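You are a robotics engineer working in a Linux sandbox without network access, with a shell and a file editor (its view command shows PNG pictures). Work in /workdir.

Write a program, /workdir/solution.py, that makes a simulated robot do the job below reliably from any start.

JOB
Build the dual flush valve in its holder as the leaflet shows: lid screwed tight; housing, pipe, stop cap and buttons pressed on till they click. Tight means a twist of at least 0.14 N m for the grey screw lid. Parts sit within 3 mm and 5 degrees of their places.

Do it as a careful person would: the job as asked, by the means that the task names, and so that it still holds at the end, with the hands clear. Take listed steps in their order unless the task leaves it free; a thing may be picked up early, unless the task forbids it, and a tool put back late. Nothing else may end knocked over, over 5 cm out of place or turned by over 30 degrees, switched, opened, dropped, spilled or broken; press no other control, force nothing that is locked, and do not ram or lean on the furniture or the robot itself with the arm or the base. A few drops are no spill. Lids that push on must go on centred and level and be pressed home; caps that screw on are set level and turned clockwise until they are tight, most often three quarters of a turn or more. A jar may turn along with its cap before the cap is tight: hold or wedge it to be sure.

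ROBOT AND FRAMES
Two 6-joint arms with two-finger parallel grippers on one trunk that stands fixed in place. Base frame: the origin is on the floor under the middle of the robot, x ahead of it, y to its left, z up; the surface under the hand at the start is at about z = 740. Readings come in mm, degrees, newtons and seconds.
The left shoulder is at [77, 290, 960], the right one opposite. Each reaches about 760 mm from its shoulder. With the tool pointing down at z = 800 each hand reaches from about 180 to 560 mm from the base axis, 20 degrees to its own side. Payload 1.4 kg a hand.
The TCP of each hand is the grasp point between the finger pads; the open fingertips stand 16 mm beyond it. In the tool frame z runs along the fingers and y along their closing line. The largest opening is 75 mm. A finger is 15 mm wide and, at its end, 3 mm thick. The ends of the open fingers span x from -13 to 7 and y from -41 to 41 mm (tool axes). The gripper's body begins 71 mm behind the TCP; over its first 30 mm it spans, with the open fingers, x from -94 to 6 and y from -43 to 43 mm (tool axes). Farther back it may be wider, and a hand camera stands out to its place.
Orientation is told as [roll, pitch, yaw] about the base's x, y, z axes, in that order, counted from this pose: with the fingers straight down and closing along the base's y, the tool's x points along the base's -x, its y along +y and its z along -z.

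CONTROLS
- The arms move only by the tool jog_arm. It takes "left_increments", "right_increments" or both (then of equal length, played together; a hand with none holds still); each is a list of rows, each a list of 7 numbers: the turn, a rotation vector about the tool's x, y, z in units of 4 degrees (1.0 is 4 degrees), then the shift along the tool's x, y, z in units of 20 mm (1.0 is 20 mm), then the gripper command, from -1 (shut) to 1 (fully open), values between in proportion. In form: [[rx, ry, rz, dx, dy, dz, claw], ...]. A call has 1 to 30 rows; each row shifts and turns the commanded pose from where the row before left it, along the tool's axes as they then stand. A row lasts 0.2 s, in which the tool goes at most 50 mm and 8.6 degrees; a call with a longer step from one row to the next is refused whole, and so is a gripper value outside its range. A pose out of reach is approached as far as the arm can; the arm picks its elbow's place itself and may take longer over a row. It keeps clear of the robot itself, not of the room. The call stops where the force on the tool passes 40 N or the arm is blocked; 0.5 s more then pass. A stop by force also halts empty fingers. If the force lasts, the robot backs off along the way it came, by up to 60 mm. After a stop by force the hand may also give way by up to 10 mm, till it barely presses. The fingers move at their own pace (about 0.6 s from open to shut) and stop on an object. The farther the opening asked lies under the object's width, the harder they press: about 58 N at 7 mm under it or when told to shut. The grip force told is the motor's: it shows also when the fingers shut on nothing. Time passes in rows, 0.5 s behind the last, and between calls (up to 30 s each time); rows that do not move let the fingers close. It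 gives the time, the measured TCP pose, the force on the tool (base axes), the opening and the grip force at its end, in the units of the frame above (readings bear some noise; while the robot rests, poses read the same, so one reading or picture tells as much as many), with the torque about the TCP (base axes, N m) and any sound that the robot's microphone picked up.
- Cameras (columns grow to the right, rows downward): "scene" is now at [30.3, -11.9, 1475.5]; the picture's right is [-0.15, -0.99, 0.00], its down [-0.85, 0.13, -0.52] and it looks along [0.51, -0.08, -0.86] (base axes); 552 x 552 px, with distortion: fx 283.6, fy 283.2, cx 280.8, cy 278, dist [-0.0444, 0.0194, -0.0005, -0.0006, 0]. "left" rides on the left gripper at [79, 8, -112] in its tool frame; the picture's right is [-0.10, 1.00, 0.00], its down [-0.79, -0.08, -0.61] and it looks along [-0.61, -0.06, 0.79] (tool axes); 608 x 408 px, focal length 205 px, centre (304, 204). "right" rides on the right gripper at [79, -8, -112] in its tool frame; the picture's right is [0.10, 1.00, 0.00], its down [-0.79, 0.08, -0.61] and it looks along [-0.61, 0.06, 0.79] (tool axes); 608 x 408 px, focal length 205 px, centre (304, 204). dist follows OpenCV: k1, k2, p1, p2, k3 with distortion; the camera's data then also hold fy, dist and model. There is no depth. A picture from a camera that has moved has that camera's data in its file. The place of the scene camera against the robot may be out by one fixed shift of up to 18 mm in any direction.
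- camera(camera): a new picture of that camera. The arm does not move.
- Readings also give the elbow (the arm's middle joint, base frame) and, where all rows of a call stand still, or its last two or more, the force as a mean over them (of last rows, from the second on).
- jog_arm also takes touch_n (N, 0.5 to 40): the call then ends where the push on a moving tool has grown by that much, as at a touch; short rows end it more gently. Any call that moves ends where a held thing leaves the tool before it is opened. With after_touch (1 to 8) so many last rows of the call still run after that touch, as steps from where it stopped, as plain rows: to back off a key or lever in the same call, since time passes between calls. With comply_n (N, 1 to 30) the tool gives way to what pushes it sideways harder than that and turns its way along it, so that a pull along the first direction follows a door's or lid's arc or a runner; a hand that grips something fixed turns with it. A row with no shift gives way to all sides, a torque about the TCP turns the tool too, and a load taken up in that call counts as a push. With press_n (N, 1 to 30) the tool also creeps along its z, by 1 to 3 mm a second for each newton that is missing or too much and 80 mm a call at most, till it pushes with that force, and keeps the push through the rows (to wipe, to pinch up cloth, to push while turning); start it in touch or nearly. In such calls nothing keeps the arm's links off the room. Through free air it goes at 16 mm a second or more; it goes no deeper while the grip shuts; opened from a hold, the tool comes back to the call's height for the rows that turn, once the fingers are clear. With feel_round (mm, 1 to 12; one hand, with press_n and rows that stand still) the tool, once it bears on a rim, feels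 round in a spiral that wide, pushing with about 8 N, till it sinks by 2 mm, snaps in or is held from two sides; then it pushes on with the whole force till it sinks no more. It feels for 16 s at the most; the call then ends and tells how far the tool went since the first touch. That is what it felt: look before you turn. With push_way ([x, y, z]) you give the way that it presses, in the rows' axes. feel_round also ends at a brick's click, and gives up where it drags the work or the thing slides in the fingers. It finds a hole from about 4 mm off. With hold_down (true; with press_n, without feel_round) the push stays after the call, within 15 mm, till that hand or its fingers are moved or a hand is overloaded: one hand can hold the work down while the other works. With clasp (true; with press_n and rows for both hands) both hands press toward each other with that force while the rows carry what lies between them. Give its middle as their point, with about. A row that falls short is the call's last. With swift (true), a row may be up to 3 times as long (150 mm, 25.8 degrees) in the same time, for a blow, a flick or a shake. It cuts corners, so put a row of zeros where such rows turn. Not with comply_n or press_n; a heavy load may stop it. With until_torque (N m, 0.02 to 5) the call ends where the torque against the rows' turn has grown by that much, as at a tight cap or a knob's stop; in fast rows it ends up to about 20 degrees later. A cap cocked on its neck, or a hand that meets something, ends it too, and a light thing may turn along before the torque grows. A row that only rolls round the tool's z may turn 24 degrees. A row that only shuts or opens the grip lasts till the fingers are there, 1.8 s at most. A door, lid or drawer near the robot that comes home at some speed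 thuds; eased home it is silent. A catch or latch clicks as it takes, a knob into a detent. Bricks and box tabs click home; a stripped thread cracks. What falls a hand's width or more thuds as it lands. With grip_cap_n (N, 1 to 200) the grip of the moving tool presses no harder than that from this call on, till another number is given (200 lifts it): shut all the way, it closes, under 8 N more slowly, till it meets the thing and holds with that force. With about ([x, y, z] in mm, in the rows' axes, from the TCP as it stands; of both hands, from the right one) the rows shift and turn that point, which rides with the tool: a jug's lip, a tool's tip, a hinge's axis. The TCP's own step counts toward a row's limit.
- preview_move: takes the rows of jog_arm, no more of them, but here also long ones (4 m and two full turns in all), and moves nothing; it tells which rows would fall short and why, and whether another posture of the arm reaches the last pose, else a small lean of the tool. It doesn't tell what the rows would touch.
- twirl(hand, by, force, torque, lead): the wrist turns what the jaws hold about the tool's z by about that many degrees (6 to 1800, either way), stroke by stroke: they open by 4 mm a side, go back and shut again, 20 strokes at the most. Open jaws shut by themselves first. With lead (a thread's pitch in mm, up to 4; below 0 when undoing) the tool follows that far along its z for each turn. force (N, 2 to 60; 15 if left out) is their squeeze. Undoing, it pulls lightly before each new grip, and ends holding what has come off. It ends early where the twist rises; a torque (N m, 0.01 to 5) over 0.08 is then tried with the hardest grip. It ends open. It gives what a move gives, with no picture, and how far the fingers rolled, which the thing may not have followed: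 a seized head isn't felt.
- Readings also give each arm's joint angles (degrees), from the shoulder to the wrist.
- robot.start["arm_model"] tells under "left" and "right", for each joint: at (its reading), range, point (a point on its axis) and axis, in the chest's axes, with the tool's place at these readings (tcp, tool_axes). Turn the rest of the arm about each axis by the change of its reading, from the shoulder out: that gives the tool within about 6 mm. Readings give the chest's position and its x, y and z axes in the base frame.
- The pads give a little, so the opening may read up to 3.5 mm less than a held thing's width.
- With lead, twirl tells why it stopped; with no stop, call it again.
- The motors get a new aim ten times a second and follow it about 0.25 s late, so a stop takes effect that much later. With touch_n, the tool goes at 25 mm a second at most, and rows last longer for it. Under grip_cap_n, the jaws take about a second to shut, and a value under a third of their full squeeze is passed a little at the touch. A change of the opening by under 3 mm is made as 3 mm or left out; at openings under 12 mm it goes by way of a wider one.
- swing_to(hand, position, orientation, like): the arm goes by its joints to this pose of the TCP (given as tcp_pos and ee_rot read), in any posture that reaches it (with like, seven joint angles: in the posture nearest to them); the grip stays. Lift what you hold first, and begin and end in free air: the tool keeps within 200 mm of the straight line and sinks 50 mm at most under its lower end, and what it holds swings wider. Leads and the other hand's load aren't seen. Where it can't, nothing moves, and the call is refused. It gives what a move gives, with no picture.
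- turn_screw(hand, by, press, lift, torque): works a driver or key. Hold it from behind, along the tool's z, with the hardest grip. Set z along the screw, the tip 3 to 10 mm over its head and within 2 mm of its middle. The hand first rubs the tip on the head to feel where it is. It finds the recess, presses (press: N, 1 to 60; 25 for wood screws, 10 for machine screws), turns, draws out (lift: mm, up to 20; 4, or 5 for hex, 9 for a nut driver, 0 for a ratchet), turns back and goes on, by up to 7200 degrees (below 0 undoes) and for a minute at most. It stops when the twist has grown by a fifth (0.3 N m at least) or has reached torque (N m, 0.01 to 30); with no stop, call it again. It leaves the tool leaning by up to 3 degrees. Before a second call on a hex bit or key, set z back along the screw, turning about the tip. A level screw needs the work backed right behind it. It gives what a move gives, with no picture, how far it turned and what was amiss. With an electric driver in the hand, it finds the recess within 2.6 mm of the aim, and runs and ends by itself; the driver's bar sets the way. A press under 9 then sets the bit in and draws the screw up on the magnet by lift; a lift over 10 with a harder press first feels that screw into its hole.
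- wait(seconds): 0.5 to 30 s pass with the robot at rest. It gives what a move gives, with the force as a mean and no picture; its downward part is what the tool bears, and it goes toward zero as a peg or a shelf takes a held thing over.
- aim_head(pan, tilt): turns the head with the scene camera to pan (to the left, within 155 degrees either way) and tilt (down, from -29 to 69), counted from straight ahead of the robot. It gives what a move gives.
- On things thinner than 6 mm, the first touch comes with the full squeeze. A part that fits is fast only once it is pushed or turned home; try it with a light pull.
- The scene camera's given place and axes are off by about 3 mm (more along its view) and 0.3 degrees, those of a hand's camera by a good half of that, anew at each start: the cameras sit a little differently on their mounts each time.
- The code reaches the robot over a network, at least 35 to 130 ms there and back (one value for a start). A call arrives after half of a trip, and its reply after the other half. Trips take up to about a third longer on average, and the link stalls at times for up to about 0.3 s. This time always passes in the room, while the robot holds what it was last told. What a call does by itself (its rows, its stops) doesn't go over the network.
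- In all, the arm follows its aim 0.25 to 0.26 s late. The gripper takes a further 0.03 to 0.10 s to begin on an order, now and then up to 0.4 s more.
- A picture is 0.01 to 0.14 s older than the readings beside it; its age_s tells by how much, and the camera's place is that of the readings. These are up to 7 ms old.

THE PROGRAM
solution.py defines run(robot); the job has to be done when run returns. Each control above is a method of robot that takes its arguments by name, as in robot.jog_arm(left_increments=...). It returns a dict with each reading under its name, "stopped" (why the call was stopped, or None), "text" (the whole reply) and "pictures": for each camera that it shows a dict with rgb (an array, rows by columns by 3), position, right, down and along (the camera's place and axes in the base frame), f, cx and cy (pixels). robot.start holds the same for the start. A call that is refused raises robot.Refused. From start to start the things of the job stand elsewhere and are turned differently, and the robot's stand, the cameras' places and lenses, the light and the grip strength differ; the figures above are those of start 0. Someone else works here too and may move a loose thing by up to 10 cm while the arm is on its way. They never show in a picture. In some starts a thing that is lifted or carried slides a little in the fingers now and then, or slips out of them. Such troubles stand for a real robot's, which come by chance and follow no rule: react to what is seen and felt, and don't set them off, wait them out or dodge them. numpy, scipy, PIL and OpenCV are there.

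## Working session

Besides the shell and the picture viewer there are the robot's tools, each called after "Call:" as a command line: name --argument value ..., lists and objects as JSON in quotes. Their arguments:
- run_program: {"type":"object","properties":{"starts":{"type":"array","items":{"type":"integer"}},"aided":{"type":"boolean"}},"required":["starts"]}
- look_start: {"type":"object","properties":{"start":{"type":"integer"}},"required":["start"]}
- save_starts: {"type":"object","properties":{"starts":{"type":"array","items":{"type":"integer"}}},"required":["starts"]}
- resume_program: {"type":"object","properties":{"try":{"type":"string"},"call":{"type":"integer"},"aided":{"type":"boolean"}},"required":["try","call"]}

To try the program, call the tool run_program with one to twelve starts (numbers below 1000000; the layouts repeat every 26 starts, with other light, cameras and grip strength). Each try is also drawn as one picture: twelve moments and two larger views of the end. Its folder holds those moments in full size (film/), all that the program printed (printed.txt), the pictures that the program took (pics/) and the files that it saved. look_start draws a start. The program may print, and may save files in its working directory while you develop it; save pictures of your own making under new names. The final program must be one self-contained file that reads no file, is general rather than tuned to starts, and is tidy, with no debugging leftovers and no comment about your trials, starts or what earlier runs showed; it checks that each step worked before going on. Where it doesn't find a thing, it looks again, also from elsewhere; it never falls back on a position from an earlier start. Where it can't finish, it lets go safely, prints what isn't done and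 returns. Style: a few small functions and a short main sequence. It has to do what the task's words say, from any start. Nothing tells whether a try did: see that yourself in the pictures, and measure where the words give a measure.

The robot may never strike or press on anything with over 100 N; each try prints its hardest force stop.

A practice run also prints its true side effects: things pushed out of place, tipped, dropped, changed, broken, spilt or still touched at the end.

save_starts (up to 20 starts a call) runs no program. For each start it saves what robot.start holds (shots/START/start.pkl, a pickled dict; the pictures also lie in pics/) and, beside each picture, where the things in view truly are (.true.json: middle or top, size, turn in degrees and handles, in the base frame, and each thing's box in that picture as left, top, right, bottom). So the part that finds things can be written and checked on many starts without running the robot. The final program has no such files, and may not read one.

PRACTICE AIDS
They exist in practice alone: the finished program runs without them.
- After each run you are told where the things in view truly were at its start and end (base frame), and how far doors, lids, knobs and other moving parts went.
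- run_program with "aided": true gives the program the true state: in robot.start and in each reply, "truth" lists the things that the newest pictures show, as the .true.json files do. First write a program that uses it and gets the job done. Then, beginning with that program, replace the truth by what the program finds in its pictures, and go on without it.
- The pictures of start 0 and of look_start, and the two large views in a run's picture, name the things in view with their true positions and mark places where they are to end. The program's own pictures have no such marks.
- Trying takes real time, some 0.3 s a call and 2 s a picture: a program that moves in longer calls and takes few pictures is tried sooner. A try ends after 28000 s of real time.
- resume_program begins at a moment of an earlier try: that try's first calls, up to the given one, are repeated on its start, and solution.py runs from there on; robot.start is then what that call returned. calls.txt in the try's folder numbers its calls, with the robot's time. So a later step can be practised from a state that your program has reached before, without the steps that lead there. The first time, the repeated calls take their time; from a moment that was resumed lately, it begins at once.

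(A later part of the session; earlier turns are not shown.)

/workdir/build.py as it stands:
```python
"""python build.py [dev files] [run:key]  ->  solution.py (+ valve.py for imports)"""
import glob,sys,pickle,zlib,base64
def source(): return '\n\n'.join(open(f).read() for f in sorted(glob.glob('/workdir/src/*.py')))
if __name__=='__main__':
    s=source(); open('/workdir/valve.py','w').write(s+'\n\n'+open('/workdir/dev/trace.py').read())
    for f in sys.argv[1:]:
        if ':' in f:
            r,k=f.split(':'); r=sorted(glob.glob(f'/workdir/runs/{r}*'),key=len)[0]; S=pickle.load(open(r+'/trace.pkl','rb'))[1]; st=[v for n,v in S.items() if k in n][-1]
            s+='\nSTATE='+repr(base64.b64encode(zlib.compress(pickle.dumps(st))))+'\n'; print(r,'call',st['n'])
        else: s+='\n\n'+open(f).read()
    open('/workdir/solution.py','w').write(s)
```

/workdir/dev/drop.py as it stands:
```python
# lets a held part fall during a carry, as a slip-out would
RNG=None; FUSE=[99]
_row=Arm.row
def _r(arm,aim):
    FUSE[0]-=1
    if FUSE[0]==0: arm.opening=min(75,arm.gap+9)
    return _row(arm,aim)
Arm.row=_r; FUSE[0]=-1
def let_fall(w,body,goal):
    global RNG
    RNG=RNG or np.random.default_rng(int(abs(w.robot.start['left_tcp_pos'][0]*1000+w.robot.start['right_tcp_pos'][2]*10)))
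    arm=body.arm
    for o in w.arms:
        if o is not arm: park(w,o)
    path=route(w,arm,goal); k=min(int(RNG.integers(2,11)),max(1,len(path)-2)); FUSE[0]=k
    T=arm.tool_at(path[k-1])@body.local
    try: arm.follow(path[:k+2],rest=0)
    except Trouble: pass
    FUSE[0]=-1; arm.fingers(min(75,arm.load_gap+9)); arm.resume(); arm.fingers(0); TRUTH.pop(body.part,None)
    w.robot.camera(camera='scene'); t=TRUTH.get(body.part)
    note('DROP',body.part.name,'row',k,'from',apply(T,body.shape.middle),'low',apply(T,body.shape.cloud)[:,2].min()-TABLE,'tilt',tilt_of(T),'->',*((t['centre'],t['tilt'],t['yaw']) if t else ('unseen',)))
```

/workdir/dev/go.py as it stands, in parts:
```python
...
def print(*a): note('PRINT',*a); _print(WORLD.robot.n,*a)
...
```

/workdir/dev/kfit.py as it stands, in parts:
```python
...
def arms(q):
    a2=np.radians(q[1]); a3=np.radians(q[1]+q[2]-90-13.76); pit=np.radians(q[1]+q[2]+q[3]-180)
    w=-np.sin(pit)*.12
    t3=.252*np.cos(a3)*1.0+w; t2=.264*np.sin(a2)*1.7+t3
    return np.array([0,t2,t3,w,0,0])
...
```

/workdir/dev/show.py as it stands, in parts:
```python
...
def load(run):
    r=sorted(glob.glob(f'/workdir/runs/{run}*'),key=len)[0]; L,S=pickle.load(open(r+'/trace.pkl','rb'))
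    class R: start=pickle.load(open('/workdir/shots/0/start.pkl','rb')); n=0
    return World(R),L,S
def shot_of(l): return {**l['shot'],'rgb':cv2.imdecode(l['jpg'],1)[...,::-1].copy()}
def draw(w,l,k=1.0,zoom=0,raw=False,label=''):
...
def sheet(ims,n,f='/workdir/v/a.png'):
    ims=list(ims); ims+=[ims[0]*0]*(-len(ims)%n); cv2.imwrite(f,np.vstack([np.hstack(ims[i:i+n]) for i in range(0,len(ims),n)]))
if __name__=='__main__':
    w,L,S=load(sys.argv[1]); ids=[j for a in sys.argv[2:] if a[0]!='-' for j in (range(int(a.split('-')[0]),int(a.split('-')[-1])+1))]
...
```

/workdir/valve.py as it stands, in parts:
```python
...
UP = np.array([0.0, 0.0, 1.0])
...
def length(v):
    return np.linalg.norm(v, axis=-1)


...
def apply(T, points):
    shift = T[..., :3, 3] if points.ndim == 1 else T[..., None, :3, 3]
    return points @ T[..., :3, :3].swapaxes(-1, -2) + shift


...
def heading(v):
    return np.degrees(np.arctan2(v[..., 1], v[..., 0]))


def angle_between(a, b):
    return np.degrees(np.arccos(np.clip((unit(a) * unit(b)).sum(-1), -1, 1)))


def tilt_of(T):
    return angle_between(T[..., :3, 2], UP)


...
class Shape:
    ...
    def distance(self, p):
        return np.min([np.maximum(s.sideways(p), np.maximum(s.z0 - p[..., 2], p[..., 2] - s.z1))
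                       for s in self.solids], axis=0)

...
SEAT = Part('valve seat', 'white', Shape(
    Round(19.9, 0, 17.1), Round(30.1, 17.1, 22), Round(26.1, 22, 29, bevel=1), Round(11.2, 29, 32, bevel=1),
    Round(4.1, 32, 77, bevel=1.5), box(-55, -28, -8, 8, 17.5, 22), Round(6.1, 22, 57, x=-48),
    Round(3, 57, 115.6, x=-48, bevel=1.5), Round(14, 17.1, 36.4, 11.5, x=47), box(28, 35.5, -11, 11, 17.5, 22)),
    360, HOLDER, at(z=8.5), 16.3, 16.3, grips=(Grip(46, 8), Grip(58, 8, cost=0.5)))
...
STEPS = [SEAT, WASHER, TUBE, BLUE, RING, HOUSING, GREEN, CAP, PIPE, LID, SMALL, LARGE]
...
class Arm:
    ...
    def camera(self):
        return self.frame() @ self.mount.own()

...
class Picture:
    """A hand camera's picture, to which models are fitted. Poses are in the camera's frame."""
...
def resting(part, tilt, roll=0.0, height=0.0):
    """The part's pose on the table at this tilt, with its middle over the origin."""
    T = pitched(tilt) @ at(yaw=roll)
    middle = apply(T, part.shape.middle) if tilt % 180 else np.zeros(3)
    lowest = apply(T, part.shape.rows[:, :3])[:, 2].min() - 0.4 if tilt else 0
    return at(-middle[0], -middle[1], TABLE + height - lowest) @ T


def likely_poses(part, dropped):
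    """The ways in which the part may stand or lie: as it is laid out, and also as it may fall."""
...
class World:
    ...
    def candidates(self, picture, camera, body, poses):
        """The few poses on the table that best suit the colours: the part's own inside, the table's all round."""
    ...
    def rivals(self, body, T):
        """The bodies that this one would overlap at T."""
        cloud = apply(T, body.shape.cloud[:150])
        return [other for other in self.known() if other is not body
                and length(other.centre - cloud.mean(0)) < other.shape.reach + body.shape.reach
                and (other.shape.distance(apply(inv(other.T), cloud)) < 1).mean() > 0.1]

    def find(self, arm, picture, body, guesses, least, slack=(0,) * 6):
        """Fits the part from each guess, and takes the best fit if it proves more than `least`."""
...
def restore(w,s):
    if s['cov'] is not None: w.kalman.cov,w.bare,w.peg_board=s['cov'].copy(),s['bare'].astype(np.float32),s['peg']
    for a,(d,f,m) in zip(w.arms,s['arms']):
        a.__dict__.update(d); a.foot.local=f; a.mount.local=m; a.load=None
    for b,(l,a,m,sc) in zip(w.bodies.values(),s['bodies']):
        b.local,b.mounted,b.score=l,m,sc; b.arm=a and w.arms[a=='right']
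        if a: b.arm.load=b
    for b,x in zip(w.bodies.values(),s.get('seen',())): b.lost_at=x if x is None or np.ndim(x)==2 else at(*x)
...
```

Call:
run_program --starts '[0,1,2,3,4,5,6,7,8,9]' --aided true

```text
start 0: the program ran to its end; ended at 492 s after 201 calls; force stops 0; side effects: none; picture: runs/035_start0/film.png
truly, at the start (base frame, mm): valve seat middle [490.0, 115.0, 798.0], turned -4.0 degrees; red seal washer middle [459.0, -197.0, 758.0], turned -84.0 degrees; grey lift tube middle [555.0, -251.0, 788.0], turned 42.0 degrees; blue float middle [376.0, -215.0, 755.0], turned 30.0 degrees; steel ring weight middle [309.0, -414.0, 744.0], turned -40.0 degrees; green float middle [310.0, -197.0, 754.0], turned 138.0 degrees; white valve housing middle [398.0, 234.0, 768.0], turned 95.0 degrees; black overflow pipe middle [470.0, -309.0, 808.0], turned -84.0 degrees; yellow stop cap middle [320.0, -279.0, 747.0], turned -55.0 degrees; grey screw lid middle [333.0, -87.0, 751.0], turned 86.0 degrees; large flush button middle [359.0, 47.0, 748.0], turned -158.0 degrees; small flush button middle [581.0, 237.0, 748.0], turned -117.0 degrees; peg board middle [465.0, -254.0, 757.0], turned -84.0 degrees
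truly, at the end (base frame, mm): valve seat middle [449.0, -12.0, 782.0], turned 1.0 degrees; red seal washer middle [459.0, -197.0, 758.0], turned -84.0 degrees; grey lift tube middle [555.0, -251.0, 788.0], turned 42.0 degrees; blue float middle [377.0, -215.0, 755.0], turned 33.0 degrees; green float middle [310.0, -197.0, 754.0], turned 138.0 degrees; white valve housing middle [398.0, 234.0, 768.0], turned 95.0 degrees; black overflow pipe middle [470.0, -309.0, 808.0], turned -84.0 degrees; yellow stop cap middle [392.0, -276.0, 747.0], turned -13.0 degrees; grey screw lid middle [303.0, -63.0, 751.0], turned -55.0 degrees; large flush button middle [361.0, -182.0, 748.0], turned -68.0 degrees; small flush button middle [536.0, 177.0, 749.0], turned 28.0 degrees; peg board middle [465.0, -254.0, 757.0], turned -84.0 degrees; valve leaflet middle [762.0, -131.0, 873.0], turned -88.0 degrees
810 s 52 pics 158 cpu

start 1: the program ran to its end; ended at 420 s after 161 calls; force stops 0; side effects: valve stop on the floor; picture: runs/035_start1/film.png
truly, at the start (base frame, mm): valve seat middle [452.0, 195.0, 798.0], turned -3.0 degrees; red seal washer middle [470.0, -266.0, 758.0], turned -69.0 degrees; grey lift tube middle [251.0, -317.0, 788.0], turned -35.0 degrees; blue float middle [608.0, -276.0, 755.0], turned -168.0 degrees; steel ring weight middle [360.0, 96.0, 744.0], turned -9.0 degrees; green float middle [554.0, -79.0, 754.0], turned 122.0 degrees; white valve housing middle [578.0, 27.0, 768.0], turned -18.0 degrees; black overflow pipe middle [510.0, -372.0, 808.0], turned -69.0 degrees; yellow stop cap middle [404.0, -179.0, 747.0], turned 63.0 degrees; grey screw lid middle [515.0, 375.0, 751.0], turned -56.0 degrees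; large flush button middle [619.0, 263.0, 748.0], turned 71.0 degrees; small flush button middle [368.0, -64.0, 748.0], turned 121.0 degrees; peg board middle [491.0, -320.0, 757.0], turned -69.0 degrees
truly, at the end (base frame, mm): valve seat middle [482.0, 205.0, 798.0], turned 44.0 degrees; red seal washer middle [470.0, -266.0, 758.0], turned -69.0 degrees; grey lift tube middle [251.0, -317.0, 788.0], turned -35.0 degrees; blue float middle [608.0, -276.0, 755.0], turned -168.0 degrees; steel ring weight middle [360.0, 96.0, 744.0], turned -9.0 degrees; green float middle [554.0, -79.0, 754.0], turned 122.0 degrees; white valve housing middle [578.0, 27.0, 768.0], turned -18.0 degrees; black overflow pipe middle [510.0, -372.0, 808.0], turned -69.0 degrees; grey screw lid middle [516.0, 115.0, 751.0], turned 121.0 degrees; large flush button middle [656.0, 129.0, 748.0], turned 8.0 degrees; small flush button middle [609.0, -50.0, 748.0], turned -166.0 degrees; valve leaflet middle [782.0, -58.0, 873.0], turned -97.0 degrees; peg board middle [491.0, -320.0, 757.0], turned -69.0 degrees
781 s 42 pics 148 cpu

start 2: the program ran to its end; ended at 513 s after 207 calls; force stops 0; side effects: none; picture: runs/035_start2/film.png
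truly, at the start (base frame, mm): valve seat middle [594.0, -146.0, 798.0], turned -3.0 degrees; red seal washer middle [433.0, -300.0, 758.0], turned -64.0 degrees; grey lift tube middle [306.0, -445.0, 788.0], turned -36.0 degrees; blue float middle [304.0, -300.0, 755.0], turned -27.0 degrees; steel ring weight middle [576.0, -313.0, 744.0], turned 58.0 degrees; green float middle [610.0, -371.0, 754.0], turned -179.0 degrees; white valve housing middle [475.0, 63.0, 768.0], turned -87.0 degrees; black overflow pipe middle [482.0, -402.0, 808.0], turned -64.0 degrees; yellow stop cap middle [334.0, -120.0, 747.0], turned 125.0 degrees; grey screw lid middle [605.0, -45.0, 751.0], turned -50.0 degrees; large flush button middle [329.0, -213.0, 748.0], turned 24.0 degrees; small flush button middle [304.0, -74.0, 748.0], turned -96.0 degrees; peg board middle [458.0, -353.0, 757.0], turned -64.0 degrees
truly, at the end (base frame, mm): valve seat middle [526.0, -155.0, 800.0], turned -12.0 degrees; red seal washer middle [433.0, -300.0, 758.0], turned -64.0 degrees; grey lift tube middle [306.0, -445.0, 788.0], turned -36.0 degrees; blue float middle [304.0, -300.0, 755.0], turned -27.0 degrees; steel ring weight middle [576.0, -313.0, 744.0], turned 58.0 degrees; green float middle [610.0, -371.0, 754.0], turned -179.0 degrees; white valve housing middle [475.0, 63.0, 768.0], turned -87.0 degrees; black overflow pipe middle [482.0, -402.0, 808.0], turned -64.0 degrees; yellow stop cap middle [131.0, 171.0, 54.0], turned -22.0 degrees; grey screw lid middle [543.0, -19.0, 751.0], turned 1.0 degrees; large flush button middle [543.0, -222.0, 748.0], turned 101.0 degrees; small flush button middle [323.0, -177.0, 749.0], turned -66.0 degrees; valve leaflet middle [780.0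, -111.0, 873.0], turned -92.0 degrees; peg board middle [458.0, -353.0, 757.0], turned -64.0 degrees
864 s 49 pics 153 cpu

start 3: the program ran to its end; ended at 528 s after 184 calls; force stops 0; side effects: valve stop on the floor; picture: runs/035_start3/film.png
truly, at the start (base frame, mm): valve seat middle [437.0, 166.0, 798.0], turned 148.0 degrees; red seal washer middle [576.0, -192.0, 758.0], turned -113.0 degrees; grey lift tube middle [412.0, -194.0, 788.0], turned 174.0 degrees; blue float middle [259.0, -167.0, 755.0], turned -62.0 degrees; steel ring weight middle [272.0, -243.0, 744.0], turned 45.0 degrees; green float middle [413.0, -132.0, 754.0], turned 13.0 degrees; white valve housing middle [448.0, 420.0, 768.0], turned 24.0 degrees; black overflow pipe middle [533.0, -297.0, 808.0], turned -113.0 degrees; yellow stop cap middle [336.0, -141.0, 747.0], turned 116.0 degrees; grey screw lid middle [578.0, 158.0, 751.0], turned -165.0 degrees; large flush button middle [609.0, 300.0, 748.0], turned 132.0 degrees; small flush button middle [285.0, 76.0, 748.0], turned -140.0 degrees; peg board middle [554.0, -246.0, 757.0], turned -113.0 degrees
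truly, at the end (base frame, mm): valve seat middle [460.0, 117.0, 810.0], turned 137.0 degrees; red seal washer middle [576.0, -192.0, 758.0], turned -113.0 degrees; grey lift tube middle [412.0, -194.0, 788.0], turned 174.0 degrees; blue float middle [259.0, -167.0, 755.0], turned -62.0 degrees; steel ring weight middle [272.0, -243.0, 744.0], turned 45.0 degrees; green float middle [413.0, -132.0, 754.0], turned 13.0 degrees; white valve housing middle [448.0, 420.0, 768.0], turned 24.0 degrees; black overflow pipe middle [533.0, -297.0, 808.0], turned -113.0 degrees; grey screw lid middle [469.0, 107.0, 752.0], turned -53.0 degrees; small flush button middle [353.0, -70.0, 749.0], turned -69.0 degrees; valve leaflet middle [779.0, -77.0, 873.0], turned -98.0 degrees; peg board middle [554.0, -246.0, 757.0], turned -113.0 degrees
916 s 52 pics 198 cpu

start 4: the program ran to its end; ended at 513 s after 183 calls; force stops 0; side effects: none; picture: runs/035_start4/film.png
truly, at the start (base frame, mm): valve seat middle [348.0, 242.0, 798.0], turned 42.0 degrees; red seal washer middle [496.0, -124.0, 758.0], turned -76.0 degrees; grey lift tube middle [545.0, -29.0, 788.0], turned 41.0 degrees; blue float middle [508.0, 72.0, 755.0], turned -166.0 degrees; steel ring weight middle [395.0, -137.0, 744.0], turned 7.0 degrees; green float middle [333.0, -284.0, 754.0], turned 112.0 degrees; white valve housing middle [649.0, 245.0, 768.0], turned -141.0 degrees; black overflow pipe middle [523.0, -234.0, 808.0], turned -76.0 degrees; yellow stop cap middle [422.0, -243.0, 747.0], turned -19.0 degrees; grey screw lid middle [290.0, -148.0, 751.0], turned 168.0 degrees; large flush button middle [245.0, 129.0, 748.0], turned 13.0 degrees; small flush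 button middle [326.0, -23.0, 748.0], turned -68.0 degrees; peg board middle [510.0, -181.0, 757.0], turned -76.0 degrees
truly, at the end (base frame, mm): valve seat middle [220.0, 32.0, 752.0], turned 85.0 degrees; red seal washer middle [496.0, -125.0, 758.0], turned -76.0 degrees; grey lift tube middle [545.0, -29.0, 788.0], turned 41.0 degrees; blue float middle [508.0, 72.0, 755.0], turned -166.0 degrees; steel ring weight middle [396.0, -138.0, 744.0], turned 7.0 degrees; green float middle [333.0, -284.0, 754.0], turned 112.0 degrees; white valve housing middle [649.0, 245.0, 768.0], turned -141.0 degrees; black overflow pipe middle [523.0, -234.0, 808.0], turned -76.0 degrees; yellow stop cap middle [459.0, -20.0, 748.0], turned -9.0 degrees; grey screw lid middle [258.0, -230.0, 751.0], turned 169.0 degrees; large flush button middle [307.0, -41.0, 748.0], turned -63.0 degrees; small flush button middle [326.0, -97.0, 748.0], turned -5.0 degrees; peg board middle [510.0, -181.0, 757.0], turned -76.0 degrees; valve leaflet middle [743.0, -91.0, 873.0], turned -82.0 degrees
888 s 53 pics 187 cpu

start 5: the program crashed; ended at 621 s after 228 calls; force stops 0; side effects: none; picture: runs/035_start5/film.png
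truly, at the start (base frame, mm): valve seat middle [627.0, 8.0, 798.0], turned 43.0 degrees; red seal washer middle [498.0, -369.0, 758.0], turned -92.0 degrees; grey lift tube middle [424.0, -288.0, 788.0], turned 143.0 degrees; blue float middle [553.0, -283.0, 755.0], turned 105.0 degrees; steel ring weight middle [642.0, -316.0, 744.0], turned -114.0 degrees; green float middle [711.0, -458.0, 754.0], turned -179.0 degrees; white valve housing middle [524.0, 211.0, 768.0], turned -13.0 degrees; black overflow pipe middle [493.0, -482.0, 808.0], turned -92.0 degrees; yellow stop cap middle [425.0, -452.0, 747.0], turned -141.0 degrees; grey screw lid middle [483.0, 16.0, 751.0], turned 104.0 degrees; large flush button middle [339.0, -7.0, 748.0], turned -8.0 degrees; small flush button middle [325.0, 61.0, 748.0], turned -145.0 degrees; peg board middle [495.0, -427.0, 757.0], turned -92.0 degrees
truly, at the end (base frame, mm): valve seat middle [705.0, -125.0, 754.0], turned 58.0 degrees; red seal washer middle [498.0, -369.0, 758.0], turned -92.0 degrees; grey lift tube middle [425.0, -291.0, 788.0], turned 147.0 degrees; blue float middle [553.0, -283.0, 755.0], turned 105.0 degrees; steel ring weight middle [642.0, -316.0, 744.0], turned -114.0 degrees; green float middle [711.0, -458.0, 754.0], turned -179.0 degrees; white valve housing middle [524.0, 211.0, 768.0], turned -13.0 degrees; black overflow pipe middle [493.0, -482.0, 808.0], turned -92.0 degrees; yellow stop cap middle [493.0, -293.0, 747.0], turned -65.0 degrees; grey screw lid middle [500.0, 9.0, 751.0], turned 12.0 degrees; large flush button middle [324.0, -302.0, 748.0], turned 21.0 degrees; small flush button middle [379.0, -78.0, 748.0], turned 65.0 degrees; peg board middle [495.0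, -427.0, 757.0], turned -92.0 degrees; valve leaflet middle [824.0, -94.0, 873.0], turned -91.0 degrees
964 s 61 pics 209 cpu
Traceback (most recent call last):
  File "solution.py", line 2054, in run
    try: _run(robot)
         ~~~~^^^^^^^
  File "solution.py", line 2094, in _run
    keep(w,p.name); grip(w,b,best_take(w,b)); lift(w,b); a=b.arm
                    ~~~~^^^^^^^^^^^^^^^^^^^^
  File "solution.py", line 1574, in grip
    if sits(world, body):
       ~~~~^^^^^^^^^^^^^
  File "solution.py", line 1695, in sits
    part, (x, y, z) = body.part, offset(world, body)
                                 ~~~~~~^^^^^^^^^^^^^
  File "solution.py", line 1532, in offset
    return body.T[:3, 3] - world.home(body.part)[:3, 3]
                           ~~~~~~~~~~^^^^^^^^^^^
  File "solution.py", line 1133, in home
    return self.bodies[part.base].T @ part.place
           ~~~~~~~~~~~~~~~~~~~~~~~~~^~~~~~~~~~~~
ValueError: matmul: Input operand 0 does not have enough dimensions (has 0, gufunc core with signature (n?,k),(k,m?)->(n?,m?) requires 1)

start 6: the program ran to its end; ended at 580 s after 221 calls; force stops 0; side effects: none; picture: runs/035_start6/film.png
truly, at the start (base frame, mm): valve seat middle [487.0, 302.0, 798.0], turned -169.0 degrees; red seal washer middle [584.0, -208.0, 758.0], turned -111.0 degrees; grey lift tube middle [564.0, 83.0, 788.0], turned 157.0 degrees; blue float middle [333.0, -9.0, 755.0], turned -2.0 degrees; steel ring weight middle [561.0, -59.0, 744.0], turned 155.0 degrees; green float middle [366.0, -242.0, 754.0], turned -176.0 degrees; white valve housing middle [465.0, 201.0, 768.0], turned -179.0 degrees; black overflow pipe middle [543.0, -313.0, 808.0], turned -111.0 degrees; yellow stop cap middle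 [337.0, -184.0, 747.0], turned -53.0 degrees; grey screw lid middle [353.0, -105.0, 751.0], turned -108.0 degrees; large flush button middle [656.0, 253.0, 748.0], turned -73.0 degrees; small flush button middle [373.0, 106.0, 748.0], turned -17.0 degrees; peg board middle [563.0, -262.0, 757.0], turned -111.0 degrees
truly, at the end (base frame, mm): valve seat middle [568.0, 128.0, 798.0], turned 165.0 degrees; red seal washer middle [584.0, -208.0, 758.0], turned -111.0 degrees; grey lift tube middle [565.0, 81.0, 788.0], turned 155.0 degrees; blue float middle [333.0, -9.0, 755.0], turned -2.0 degrees; steel ring weight middle [561.0, -59.0, 744.0], turned 155.0 degrees; green float middle [366.0, -242.0, 754.0], turned -176.0 degrees; white valve housing middle [465.0, 201.0, 768.0], turned -179.0 degrees; black overflow pipe middle [543.0, -313.0, 808.0], turned -111.0 degrees; yellow stop cap middle [448.0, -210.0, 748.0], turned -15.0 degrees; grey screw lid middle [378.0, -142.0, 752.0], turned -40.0 degrees; large flush button middle [656.0, 253.0, 748.0], turned -73.0 degrees; small flush button middle [431.0, 79.0, 748.0], turned 161.0 degrees; valve leaflet middle [777.0, -68.0, 873.0], turned -81.0 degrees; peg board middle [563.0, -262.0, 757.0], turned -111.0 degrees
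983 s 61 pics 212 cpu

start 7: the program ran to its end; ended at 507 s after 190 calls; force stops 0; side effects: none; picture: runs/035_start7/film.png
truly, at the start (base frame, mm): valve seat middle [378.0, 219.0, 798.0], turned 115.0 degrees; red seal washer middle [435.0, -105.0, 758.0], turned -100.0 degrees; grey lift tube middle [606.0, -220.0, 788.0], turned 158.0 degrees; blue float middle [450.0, -304.0, 755.0], turned -83.0 degrees; steel ring weight middle [331.0, 93.0, 744.0], turned -78.0 degrees; green float middle [555.0, -109.0, 754.0], turned -121.0 degrees; white valve housing middle [362.0, 342.0, 768.0], turned 148.0 degrees; black overflow pipe middle [417.0, -217.0, 808.0], turned -100.0 degrees; yellow stop cap middle [305.0, -102.0, 747.0], turned -146.0 degrees; grey screw lid middle [303.0, -2.0, 751.0], turned -108.0 degrees; large flush button middle [280.0, 167.0, 748.0], turned -21.0 degrees; small flush button middle [356.0, 464.0, 748.0], turned -140.0 degrees; peg board middle [426.0, -163.0, 757.0], turned -100.0 degrees
truly, at the end (base frame, mm): red seal washer middle [435.0, -105.0, 758.0], turned -100.0 degrees; grey lift tube middle [606.0, -220.0, 788.0], turned 158.0 degrees; blue float middle [450.0, -304.0, 755.0], turned -83.0 degrees; steel ring weight middle [331.0, 93.0, 744.0], turned -78.0 degrees; green float middle [555.0, -109.0, 754.0], turned -121.0 degrees; white valve housing middle [362.0, 342.0, 768.0], turned 148.0 degrees; black overflow pipe middle [417.0, -217.0, 808.0], turned -100.0 degrees; yellow stop cap middle [408.0, 45.0, 753.0], turned 95.0 degrees; grey screw lid middle [365.0, 50.0, 751.0], turned -114.0 degrees; large flush button middle [523.0, 0.0, 754.0], turned -27.0 degrees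; peg board middle [426.0, -163.0, 757.0], turned -100.0 degrees
874 s 50 pics 180 cpu

start 8: the program ran to its end; ended at 504 s after 212 calls; force stops 0; side effects: none; picture: runs/035_start8/film.png
truly, at the start (base frame, mm): valve seat middle [397.0, -248.0, 798.0], turned -134.0 degrees; red seal washer middle [581.0, -407.0, 758.0], turned -97.0 degrees; grey lift tube middle [635.0, -230.0, 788.0], turned 51.0 degrees; blue float middle [587.0, -18.0, 755.0], turned 56.0 degrees; steel ring weight middle [493.0, -441.0, 744.0], turned 16.0 degrees; green float middle [404.0, -390.0, 754.0], turned -90.0 degrees; white valve housing middle [716.0, -9.0, 768.0], turned -54.0 degrees; black overflow pipe middle [567.0, -519.0, 808.0], turned -97.0 degrees; yellow stop cap middle [641.0, -333.0, 747.0], turned -54.0 degrees; grey screw lid middle [562.0, 178.0, 751.0], turned -65.0 degrees; large flush button middle [315.0, 20.0, 748.0], turned -72.0 degrees; small flush button middle [483.0, -41.0, 748.0], turned -80.0 degrees; peg board middle [573.0, -465.0, 757.0], turned -97.0 degrees
truly, at the end (base frame, mm): valve seat middle [568.0, -153.0, 798.0], turned -160.0 degrees; red seal washer middle [581.0, -407.0, 758.0], turned -97.0 degrees; grey lift tube middle [637.0, -230.0, 788.0], turned 52.0 degrees; blue float middle [589.0, -18.0, 755.0], turned 56.0 degrees; steel ring weight middle [493.0, -441.0, 744.0], turned 16.0 degrees; green float middle [404.0, -390.0, 754.0], turned -90.0 degrees; white valve housing middle [716.0, -9.0, 768.0], turned -54.0 degrees; black overflow pipe middle [567.0, -519.0, 808.0], turned -97.0 degrees; yellow stop cap middle [659.0, -507.0, 748.0], turned 98.0 degrees; grey screw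 lid middle [615.0, 162.0, 751.0], turned -88.0 degrees; large flush button middle [400.0, -135.0, 754.0], turned -45.0 degrees; small flush button middle [551.0, -50.0, 748.0], turned -107.0 degrees; lid middle [902.0, 340.0, 804.0], turned -100.0 degrees; joint paste tub middle [902.0, 340.0, 774.0], turned -100.0 degrees; peg board middle [573.0, -465.0, 757.0], turned -97.0 degrees
796 s 51 pics 148 cpu

start 9: the program ran to its end; ended at 589 s after 246 calls; force stops 0; side effects: none; picture: runs/035_start9/film.png
truly, at the start (base frame, mm): valve seat middle [470.0, 61.0, 798.0], turned 96.0 degrees; red seal washer middle [475.0, -246.0, 758.0], turned -103.0 degrees; grey lift tube middle [558.0, -291.0, 788.0], turned 32.0 degrees; blue float middle [319.0, -143.0, 755.0], turned 156.0 degrees; steel ring weight middle [372.0, 59.0, 744.0], turned 80.0 degrees; green float middle [346.0, -294.0, 754.0], turned 113.0 degrees; white valve housing middle [349.0, 182.0, 768.0], turned -138.0 degrees; black overflow pipe middle [449.0, -356.0, 808.0], turned -103.0 degrees; yellow stop cap middle [300.0, -405.0, 747.0], turned -31.0 degrees; grey screw lid middle [554.0, -147.0, 751.0], turned 87.0 degrees; large flush button middle [558.0, 71.0, 748.0], turned -77.0 degrees; small flush button middle [463.0, 318.0, 748.0], turned 57.0 degrees; peg board middle [462.0, -303.0, 757.0], turned -103.0 degrees; valve leaflet middle [728.0, -52.0, 873.0], turned -84.0 degrees
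truly, at the end (base frame, mm): valve seat middle [373.0, -62.0, 801.0], turned 81.0 degrees; red seal washer middle [475.0, -246.0, 758.0], turned -103.0 degrees; grey lift tube middle [558.0, -291.0, 788.0], turned 32.0 degrees; blue float middle [319.0, -143.0, 755.0], turned 156.0 degrees; steel ring weight middle [372.0, 59.0, 744.0], turned 80.0 degrees; green float middle [346.0, -294.0, 754.0], turned 113.0 degrees; white valve housing middle [349.0, 182.0, 768.0], turned -138.0 degrees; black overflow pipe middle [449.0, -356.0, 808.0], turned -103.0 degrees; yellow stop cap middle [437.0, -224.0, 748.0], turned -5.0 degrees; grey screw lid middle [582.0, -124.0, 760.0], turned 66.0 degrees; large flush button middle [605.0, -113.0, 748.0], turned 114.0 degrees; small flush button middle [572.0, 33.0, 749.0], turned 78.0 degrees; peg board middle [462.0, -303.0, 757.0], turned -103.0 degrees; valve leaflet middle [728.0, -52.0, 873.0], turned -84.0 degrees
932 s 62 pics 190 cpu
```

```bash
cd /workdir; for p in "large button" "small button" "screw lid" "stop cap" "valve seat"; do echo "#### $p"; for d in runs/035_start*; do grep -E "(DROP|AFTER) $p" $d/trace.txt | sed -e "s/$p//; s/\.0\b//g; s/  */ /g; s/\[ /[/g; s/ \]/]/g; s/\. / /g; s/\.\]/]/g; s/^[0-9]* //; s/\([0-9]\)\.[0-9]*/\1/g" | sed -e 's/DROP *row [0-9]* from//; s/ true.*//' | paste - - | sed "s/^/${d##*start} /" | cut -c1-170; done; done; grep PRINT runs/035_*/trace.txt | cut -c1-150
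```

```text
#### large button
0 p38  [344 -0 905] low 161 tilt 1 -> [361, -182, 748] 180 -68	p39 AFTER belief [354 -177 751] 0 0
1 p14  [511 37 885] low 140 tilt 1 -> [656, 129, 748] 180 8	p15 AFTER belief [639 140 751] 0 0
2 p14  [412 -161 911] low 167 tilt 0 -> [541, -219, 748] 180 99	p15 AFTER belief [517 -219 751] 0 0
3 p22  [573 189 829] low 85 tilt 0 -> [576, 250, 751] 51 141	p23 AFTER belief [562 251 748] 12 0
4 p26  [291 81 904] low 160 tilt 0 -> [309, -43, 755] 152 -55	p29 AFTER not found
5 p24  [469 -102 898] low 153 tilt 1 -> [424, -7, 748] 0 43	p25 AFTER belief [424 -5 751] 0 0
5 p55  [438 -123 944] low 199 tilt 1 -> [324, -302, 748] 180 21	p56 AFTER belief [320 -299 747] 2 0
7 p14  [399 80 897] low 153 tilt 2 -> [523, 0, 754] 90 -27	p17 AFTER not found
8 p16  [314 11 901] low 156 tilt 1 -> [400, -135, 754] 90 -45	p19 AFTER not found
9 p14  [524 18 906] low 162 tilt 0 -> [571, -107, 751] 51 91	p17 AFTER not found
#### small button
0 p15  [557 123 831] low 87 tilt 0 -> [572, 156, 748] 0 -125	p16 AFTER belief [570 153 751] 0 0
0 p43  [546 79 828] low 84 tilt 0 -> [536, 177, 749] 90 28	p45 AFTER belief [661 44 751] 8 0
1 p19  [432 -21 910] low 166 tilt 0 -> [609, -50, 748] 180 -166	p21 AFTER belief [599 -39 751] 5 0
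2 p19  [409 -148 911] low 167 tilt 0 -> [323, -177, 749] 90 -66	p22 AFTER not found
3 p27  [369 15 909] low 165 tilt 1 -> [353, -70, 749] 90 -69	p30 AFTER not found
5 p29  [354 29 821] low 76 tilt 0 -> [379, -78, 748] 180 65	p32 AFTER not found
6 p23  [391 100 901] low 157 tilt 0 -> [386, 97, 748] 0 -20	p26 AFTER belief [402 92 751] 0 0
6 p47  [405 92 901] low 157 tilt 0 -> [431, 79, 748] 180 161	p49 AFTER belief [445 75 751] 0 0
7 p21  [416 232 903] low 159 tilt 0 -> [453, 229, 748] 60 -176	p24 AFTER not found
8 p23  [494 -89 825] low 81 tilt 0 -> [487, -50, 748] 0 -82	p24 AFTER belief [483 -55 751] 0 0
8 p45  [508 -85 888] low 141 tilt 7 -> [551, -50, 748] 180 -107	p46 AFTER belief [539 -52 751] 0 0
9 p21  [465 173 911] low 167 tilt 0 -> [485, 196, 748] 0 39	p23 AFTER belief [479 197 751] 0 0
9 p42  [486 110 888] low 143 tilt 0 -> [572, 34, 749] 90 -103	p45 AFTER not found
#### screw lid
0 p20  [389 -57 842] low 90 tilt 0 -> [295, -73, 751] 0 -55	p22 AFTER belief [290 -71 751] 0 0
0 p49  [306 -53 842] low 86 tilt 10 -> [303, -63, 751] 0 -55	p52 AFTER not found
1 p25  [495 168 879] low 128 tilt 0 -> [534, 166, 769] 90 135	p28 AFTER not found
2 p26  [528 -73 989] low 232 tilt 12 -> [563, -67, 751] 0 -51	p27 AFTER belief [543 -67 751] 0 0
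2 p46  [485 -103 929] low 176 tilt 6 -> [543, -19, 751] 0 1	p48 AFTER belief [522 -20 751] 0 0
3 p34  [495 47 888] low 137 tilt 1 -> [473, 99, 752] 176 -57	p37 AFTER belief [459 95 751] 0 0
5 p36  [479 16 917] low 166 tilt 0 -> [500, 9, 751] 180 12	p39 AFTER not found
6 p30  [438 -66 860] low 108 tilt 1 -> [372, -149, 751] 180 -40	p33 AFTER not found
7 p28  [361 33 918] low 164 tilt 6 -> [367, 42, 751] 0 -112	p31 AFTER belief [360 41 751] 0 0
7 p49  [348 54 869] low 113 tilt 10 -> [365, 50, 751] 0 -114	p50 AFTER belief [359 49 751] 0 0
8 p28  [579 173 919] low 166 tilt 4 -> [591, 170, 751] 0 -83	p29 AFTER belief [589 164 751] 0 0
8 p50  [592 163 891] low 139 tilt 1 -> [615, 162, 751] 0 -88	p51 AFTER belief [609 157 751] 0 0
9 p27  [502 -116 854] low 103 tilt 0 -> [530, -126, 751] 0 91	p28 AFTER belief [528 -123 751] 0 0
9 p49  [459 -98 897] low 145 tilt 0 -> [582, -124, 760] 150 66	p52 AFTER not found
#### stop cap
0 p26  [381 -217 849] low 102 tilt 4 -> [392, -276, 747] 180 -13	p27 AFTER belief [387 -278 746] 90 0
1 p32  [443 -53 876] low 130 tilt 0 -> [214, 237, 7] 180 121	p35 AFTER not found
2 p31  [409 -133 887] low 141 tilt 4 -> [131, 171, 54] 90 -22	p34 AFTER not found
3 p41  [395 -54 890] low 143 tilt 3 -> [219, -570, 7] 180 -155	p44 AFTER not found
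4 p35  [407 -23 879] low 133 tilt 0 -> [456, -59, 748] 89 -157	p36 AFTER belief [453 -59 746] 0 0
4 p45  [409 -6 870] low 123 tilt 11 -> [459, -20, 748] 90 -9	p46 AFTER belief [456 -16 746] 90 0
5 p43  [494 -270 873] low 127 tilt 1 -> [493, -293, 747] 180 -65	p44 AFTER belief [491 -294 746] 90 0
6 p37  [378 -173 837] low 90 tilt 10 -> [448, -210, 748] 90 -15	p38 AFTER belief [461 -214 746] 0 0
7 p35  [359 -38 850] low 104 tilt 3 -> [407, 45, 753] 180 95	p38 AFTER not found
8 p33  [578 -253 885] low 138 tilt 3 -> [556, -237, 748] 90 180	p34 AFTER belief [553 -242 746] 90 0
9 p32  [392 -319 855] low 109 tilt 3 -> [397, -346, 747] 0 9	p33 AFTER belief [396 -344 746] 0 0
9 p56  [364 -210 862] low 115 tilt 5 -> [437, -224, 748] 90 -5	p57 AFTER belief [435 -222 746] 89 0
#### valve seat
0 p31  [451 -58 875] low 77 tilt 2 -> [449, -12, 782] 96 1	p34 AFTER not found
1 p39  [455 204 913] low 112 tilt 11 -> [482, 205, 798] 0 44	p42 AFTER not found
2 p38  [459 -146 844] low 47 tilt 1 -> [523, -143, 800] 11 4	p39 AFTER belief [501 -144 799] 9 0
3 p48  [451 74 922] low 123 tilt 11 -> [482, 110, 810] 8 141	p51 AFTER not found
4 p40  [414 55 885] low 86 tilt 5 -> [435, 106, 800] 10 19	p41 AFTER belief [430 107 799] 9 0
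4 p50  [402 7 869] low 70 tilt 12 -> [220, 32, 752] 113 85	p53 AFTER not found
5 p48  [568 -78 872] low 74 tilt 3 -> [705, -125, 754] 111 58	p51 AFTER not found
6 p42  [514 297 883] low 85 tilt 6 -> [487, 302, 798] 0 -169	p43 AFTER belief [502 298 797] 0 0
6 p58  [504 107 899] low 101 tilt 6 -> [568, 128, 798] 0 165	p61 AFTER belief [582 124 797] 0 0
7 p42  [336 219 873] low 75 tilt 6 -> [464, 230, 785] 60 78	p45 AFTER not found
8 p38  [497 -207 869] low 71 tilt 4 -> [568, -153, 798] 0 -160	p41 AFTER not found
9 p37  [431 7 858] low 60 tilt 2 -> [438, 48, 798] 0 69	p38 AFTER belief [433 50 797] 0 0
9 p61  [428 -78 862] low 64 tilt 1 -> [373, -62, 801] 11 81	p62 AFTER belief [370 -58 799] 10 0
runs/035_start0/trace.txt:22 p11 PRINT the large button is not where it was
runs/035_start1/trace.txt:153 p42 PRINT no take
runs/035_start1/trace.txt:156 p42 PRINT no take
runs/035_start1/trace.txt:159 p42 PRINT there is no clear way for the arm
runs/035_start2/trace.txt:173 p42 PRINT the fingers missed the large button
runs/035_start2/trace.txt:204 p49 PRINT the valve seat lies differently
runs/035_start3/trace.txt:176 p51 PRINT no take
runs/035_start3/trace.txt:181 p52 PRINT the screw lid is not where it was
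runs/035_start4/trace.txt:78 p30 PRINT the small button is not where it was
runs/035_start4/trace.txt:83 p31 PRINT the screw lid is not where it was
runs/035_start5/trace.txt:211 p57 PRINT the small button is not where it was
runs/035_start5/trace.txt:217 p58 PRINT the screw lid is not where it was
runs/035_start6/trace.txt:40 p19 PRINT no take
runs/035_start6/trace.txt:145 p43 PRINT no take
runs/035_start6/trace.txt:176 p51 PRINT the screw lid is not where it was
runs/035_start6/trace.txt:186 p54 PRINT the stop cap is not where it was
```

```bash
cd /workdir && python build.py && python - <<'E'
import sys; sys.path.insert(0,'/workdir/dev')
from show import *
ims=[]
for run,ids in (('035_start1',(40,41,42)),('035_start8',(39,40,41)),('035_start0',(50,51,52))):
    w,L,S=load(run); ims+=[draw(w,L[i-1],1,0,False,f'{run} {i}') for i in ids]
sheet(ims,3)
E
```

```text
(no output)
```

View /workdir/v/a.png

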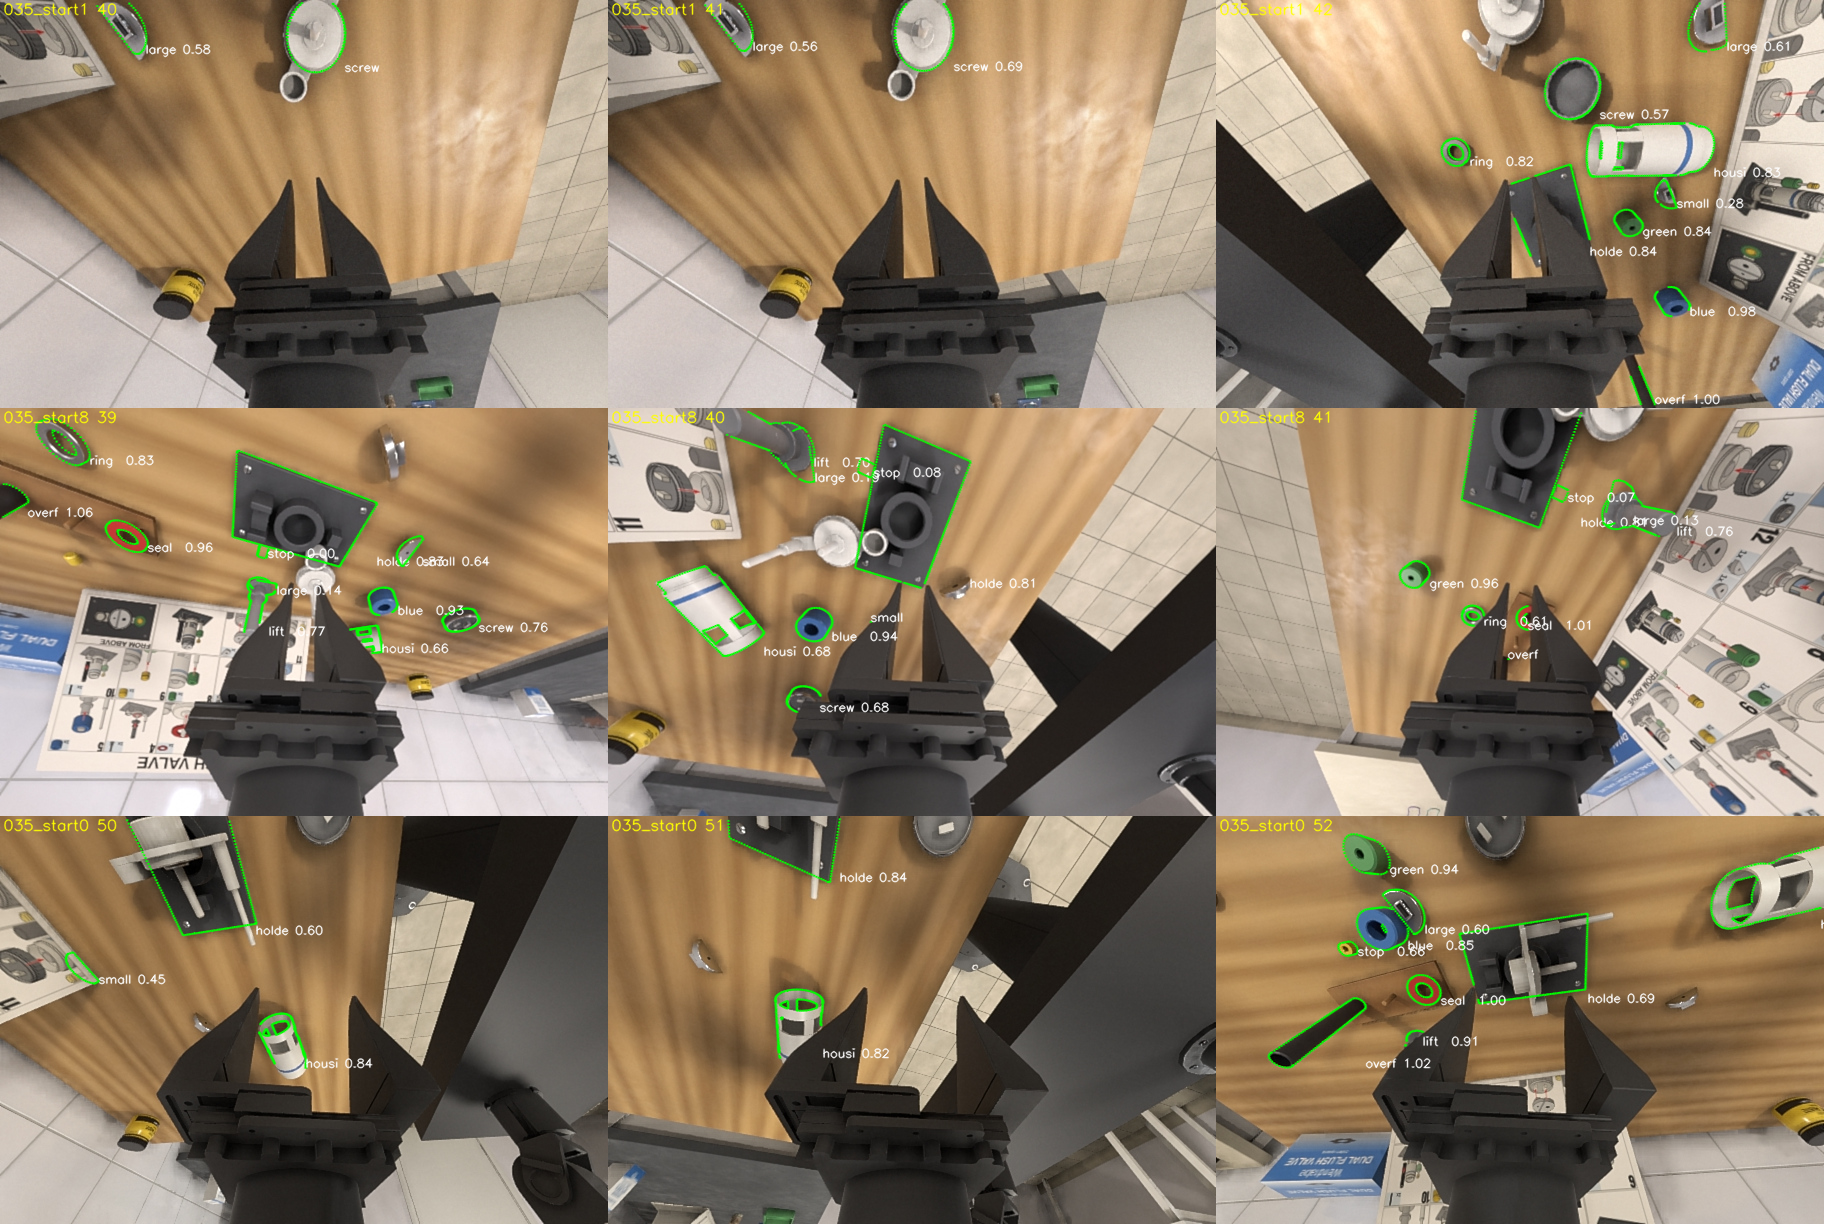

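```bash
cd /workdir && cat dev/replay.py; cat > /tmp/f.py <<'E'
import sys; sys.path.insert(0,'/workdir/dev'); sys.path.insert(0,'/workdir')
from show import *
def setup(run,i,key):
    w,L,S=load(run); restore(w,S[key]); l=L[i-1]; restore(w,l['state']); a=w.arms[l['arm']=='right']; return w,l,a,Picture(shot_of(l),a)
if __name__=='__main__':
    part=[p for p in STEPS if p.name==sys.argv[3]][0]
    w,l,a,pic=setup(sys.argv[1],int(sys.argv[2]),part.name); b=w.bodies[part]; print(l['truth'][part.name]['centre'],l['truth'][part.name]['yaw'],b.known,l['seek'])
    g=w.candidates(pic,a.camera().T,b,likely_poses(part,True))
    f0=Picture.fit
    def f(s,*x):
        r=f0(s,*x); print('   fit',r and (round(r.score,2),round(r.proof,2),apply(a.camera().T@r.T,part.shape.middle),heading((a.camera().T@r.T)[:3,0]))); return r
    Picture.fit=f
    for T in g: print(apply(T,part.shape.middle),tilt_of(T),heading(T[:3,0]),[o.part.name for o in w.rivals(b,T)]); w.find(a,pic,b,[T],2)
E
python /tmp/f.py 035_start8 40 'valve seat'
```

```text
"""python dev/replay.py RUN... : redo the survey's looks of traced runs with the current code"""
import sys,glob; sys.path.insert(0,'/workdir/dev'); from show import *
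import valve
for run in sys.argv[1:]:
  for r in sorted(glob.glob(f'/workdir/runs/{run}*')):
    w,L,S=load(r.split('/')[-1]); t0=time.time()
    for a,(d,f,m) in zip(w.arms,L[0]['state']['arms']): a.mount.local=m
    n=0
    for l in L:
        if not l['seek']: break
        a=w.arms[l['arm']=='right']; d=l['state']['arms'][l['arm']=='right'][0]; a.q,a.gap,a.way=d['q'],d['gap'],d['way']; shot=shot_of(l)
        w.robot=type('R',(),{'camera':lambda s,camera:{'pictures':{camera:shot}}})()
        valve._look(w,a,[w.bodies[HOLDER]] if l['seek']==['holder'] else [b for b in w.bodies.values() if b.score<.9]); T=l['truth']; n+=1
    E={b:b.centre-T[b.part.name]['centre'] for b in w.known() if b.part.name in T}; m=np.median(list(E.values()),0) if E else 0
    print(r.split('/')[-1],n,' '.join(f'{b.part.name.split()[-1 if b.part not in(BLUE,GREEN,SMALL,LARGE) else 0][:4]}:'+(f'{b.score*100:.0f}' if b.known else 'NONE')+(f'(OFF {length(E[b]-m):.0f})' if b in E and length(E[b]-m)>12 else '')+(f'(YAW {dy:.0f})' if b in E and b.part.symmetry==360 and abs(dy:=(heading(b.T[:3,0])-T[b.part.name]['yaw']+180)%360-180)>10 else '') for b in w.bodies.values()),round(time.time()-t0),flush=True)
[568.0, -153.0, 798.0] -160.0 False ['valve seat', 'lift tube', 'housing', 'stop cap', 'screw lid', 'small button', 'large button']
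[712.4  -3.5 797.2] 0.0 150.0 []
   fit (np.float64(0.07), np.float64(0.03), array([717.6,  -1.4, 797.2]), np.float64(141.00839639847638))
[712.6  -6.5 797.2] 0.0 -30.00000000000003 ['housing']
   fit (np.float64(0.18), np.float64(0.18), array([708.6,  -7. , 796.9]), np.float64(-18.80229401934196))
[713.5 -12.6 797.2] 0.0 -120.00000000000001 ['housing']
   fit (np.float64(0.11), np.float64(0.11), array([714.7, -14. , 797.4]), np.float64(-125.5772749989952))
[738.5 -37.6 797.2] 0.0 -120.00000000000001 ['housing']
   fit (np.float64(0.14), np.float64(0.14), array([733.1, -35.9, 797.7]), np.float64(-126.49270663249473))
[732.4 -41.5 797.2] 0.0 -149.99999999999997 []
   fit (np.float64(0.11), np.float64(0.04), array([736.7, -31.4, 797.1]), np.float64(-162.14934786800634))
[750.8 -27.9 797.2] 0.0 -75.00000000000003 ['housing']
   fit (np.float64(0.12), np.float64(0.12), array([751.5, -24.7, 797.3]), np.float64(-74.31635388931787))
```

```bash
cd /workdir && cat > /tmp/h.py <<'E'
import sys; sys.path.insert(0,'/workdir')
from valve import *
from scipy.spatial import ConvexHull
p=SEAT.shape.rows[:,:3]; H=ConvexHull(p)
g=np.random.default_rng(0).uniform(SEAT.shape.low,SEAT.shape.high,(400000,3)); com=g[SEAT.shape.distance(g)<0].mean(0); print('com',com)
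for s,e in zip(H.simplices,H.equations):
    n=e[:3]; h=-(com@n+e[3]); foot=com+h*n; a,b,c=p[s]; M=np.c_[b-a,c-a]; uv=np.linalg.lstsq(M,foot-a,rcond=None)[0]; area=length(np.cross(b-a,c-a))/2
    if area>150 and uv.min()>-.15 and uv.sum()<1.15:
        up=-n; tilt=angle_between(up,UP); roll=(180-heading(up)+180)%360-180
        T=resting(SEAT,tilt,roll); print(round(tilt,1),round(roll,1),'area',round(area),'h',round(h,1),uv.round(2),'mid z',apply(T,SEAT.shape.middle)[2].round(1),(T[:3,:3]@up).round(2))
E
python /tmp/h.py; tail -4 runs/035_start4/trace.txt | cut -c1-200; tail -8 runs/035_start5/trace.txt | cut -c1-200
```

```text
com [-2.3  0.1 22.2]
91.5 -180.0 area 240 h 52.2 [0.5 0.1] mid z 797.0 [ 0. -0.  1.]
59.1 115.4 area 448 h 27.1 [0.  0.5] mid z 787.4 [-0.  0.  1.]
95.0 -114.7 area 2139 h 28.5 [-0.  0.] mid z 768.1 [0. 0. 1.]
112.6 -77.6 area 2686 h 27.5 [0.1 0.8] mid z 753.5 [0. 0. 1.]
112.6 77.6 area 2686 h 27.7 [0.1 0.1] mid z 753.5 [0. 0. 1.]
95.0 114.7 area 2139 h 28.6 [1. 0.] mid z 768.1 [ 0. -0.  1.]
59.2 -70.0 area 440 h 28.5 [ 0.5 -0.1] mid z 785.4 [-0.  0.  1.]
59.1 -115.4 area 448 h 27.0 [0.  0.4] mid z 787.4 [ 0. -0.  1.]
59.2 70.0 area 440 h 28.7 [ 0.5 -0.1] mid z 785.4 [-0. -0.  1.]
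90.0 -70.0 area 409 h 30.4 [-0.1  0. ] mid z 769.1 [-0.  0.  1.]
143.9 0.0 area 162 h 48.2 [0.3 0.3] mid z 757.2 [0. 0. 1.]
90.0 70.0 area 409 h 30.6 [ 0.  -0.1] mid z 769.1 [-0. -0.  1.]
164 p49   shut 0 -> 7.00
166 p50    look valve seat 0.81 base 0.77 gap 7 err [-4.5  2.2 -1. ] true [432.0, 107.0, 833.0] 10 18.00
171 p50 DROP valve seat row 6 from [402.8   7.6 869.2] low 70.10 tilt 12.46 -> [220.0, 32.0, 752.0] 113 85.00
183 p53 AFTER valve seat not found true [220.0, 32.0, 752.0] 113 85.00
211 p57 PRINT the small button is not where it was
214 p57 == state screw lid
217 p58    look screw lid 0.38 base None gap 73 err [-3.7  3.6  1.4] true [500.0, 9.0, 751.0] 180 12.00
217 p58 PRINT the screw lid is not where it was
220 p58 == state stop cap
223 p59    look stop cap 0.72 base None gap 32 err [-3.5  0.3 -0.4] true [493.0, -293.0, 747.0] 180 -65.00
226 p60    look stop cap 0.63 base None gap 32 err [-3.2  0.4 -0.4] true [493.0, -293.0, 747.0] 180 -65.00
228 p61    look stop cap 0.73 base None gap 32 err [-2.9  0.6 -0.4] true [493.0, -293.0, 747.0] 180 -65.00
```

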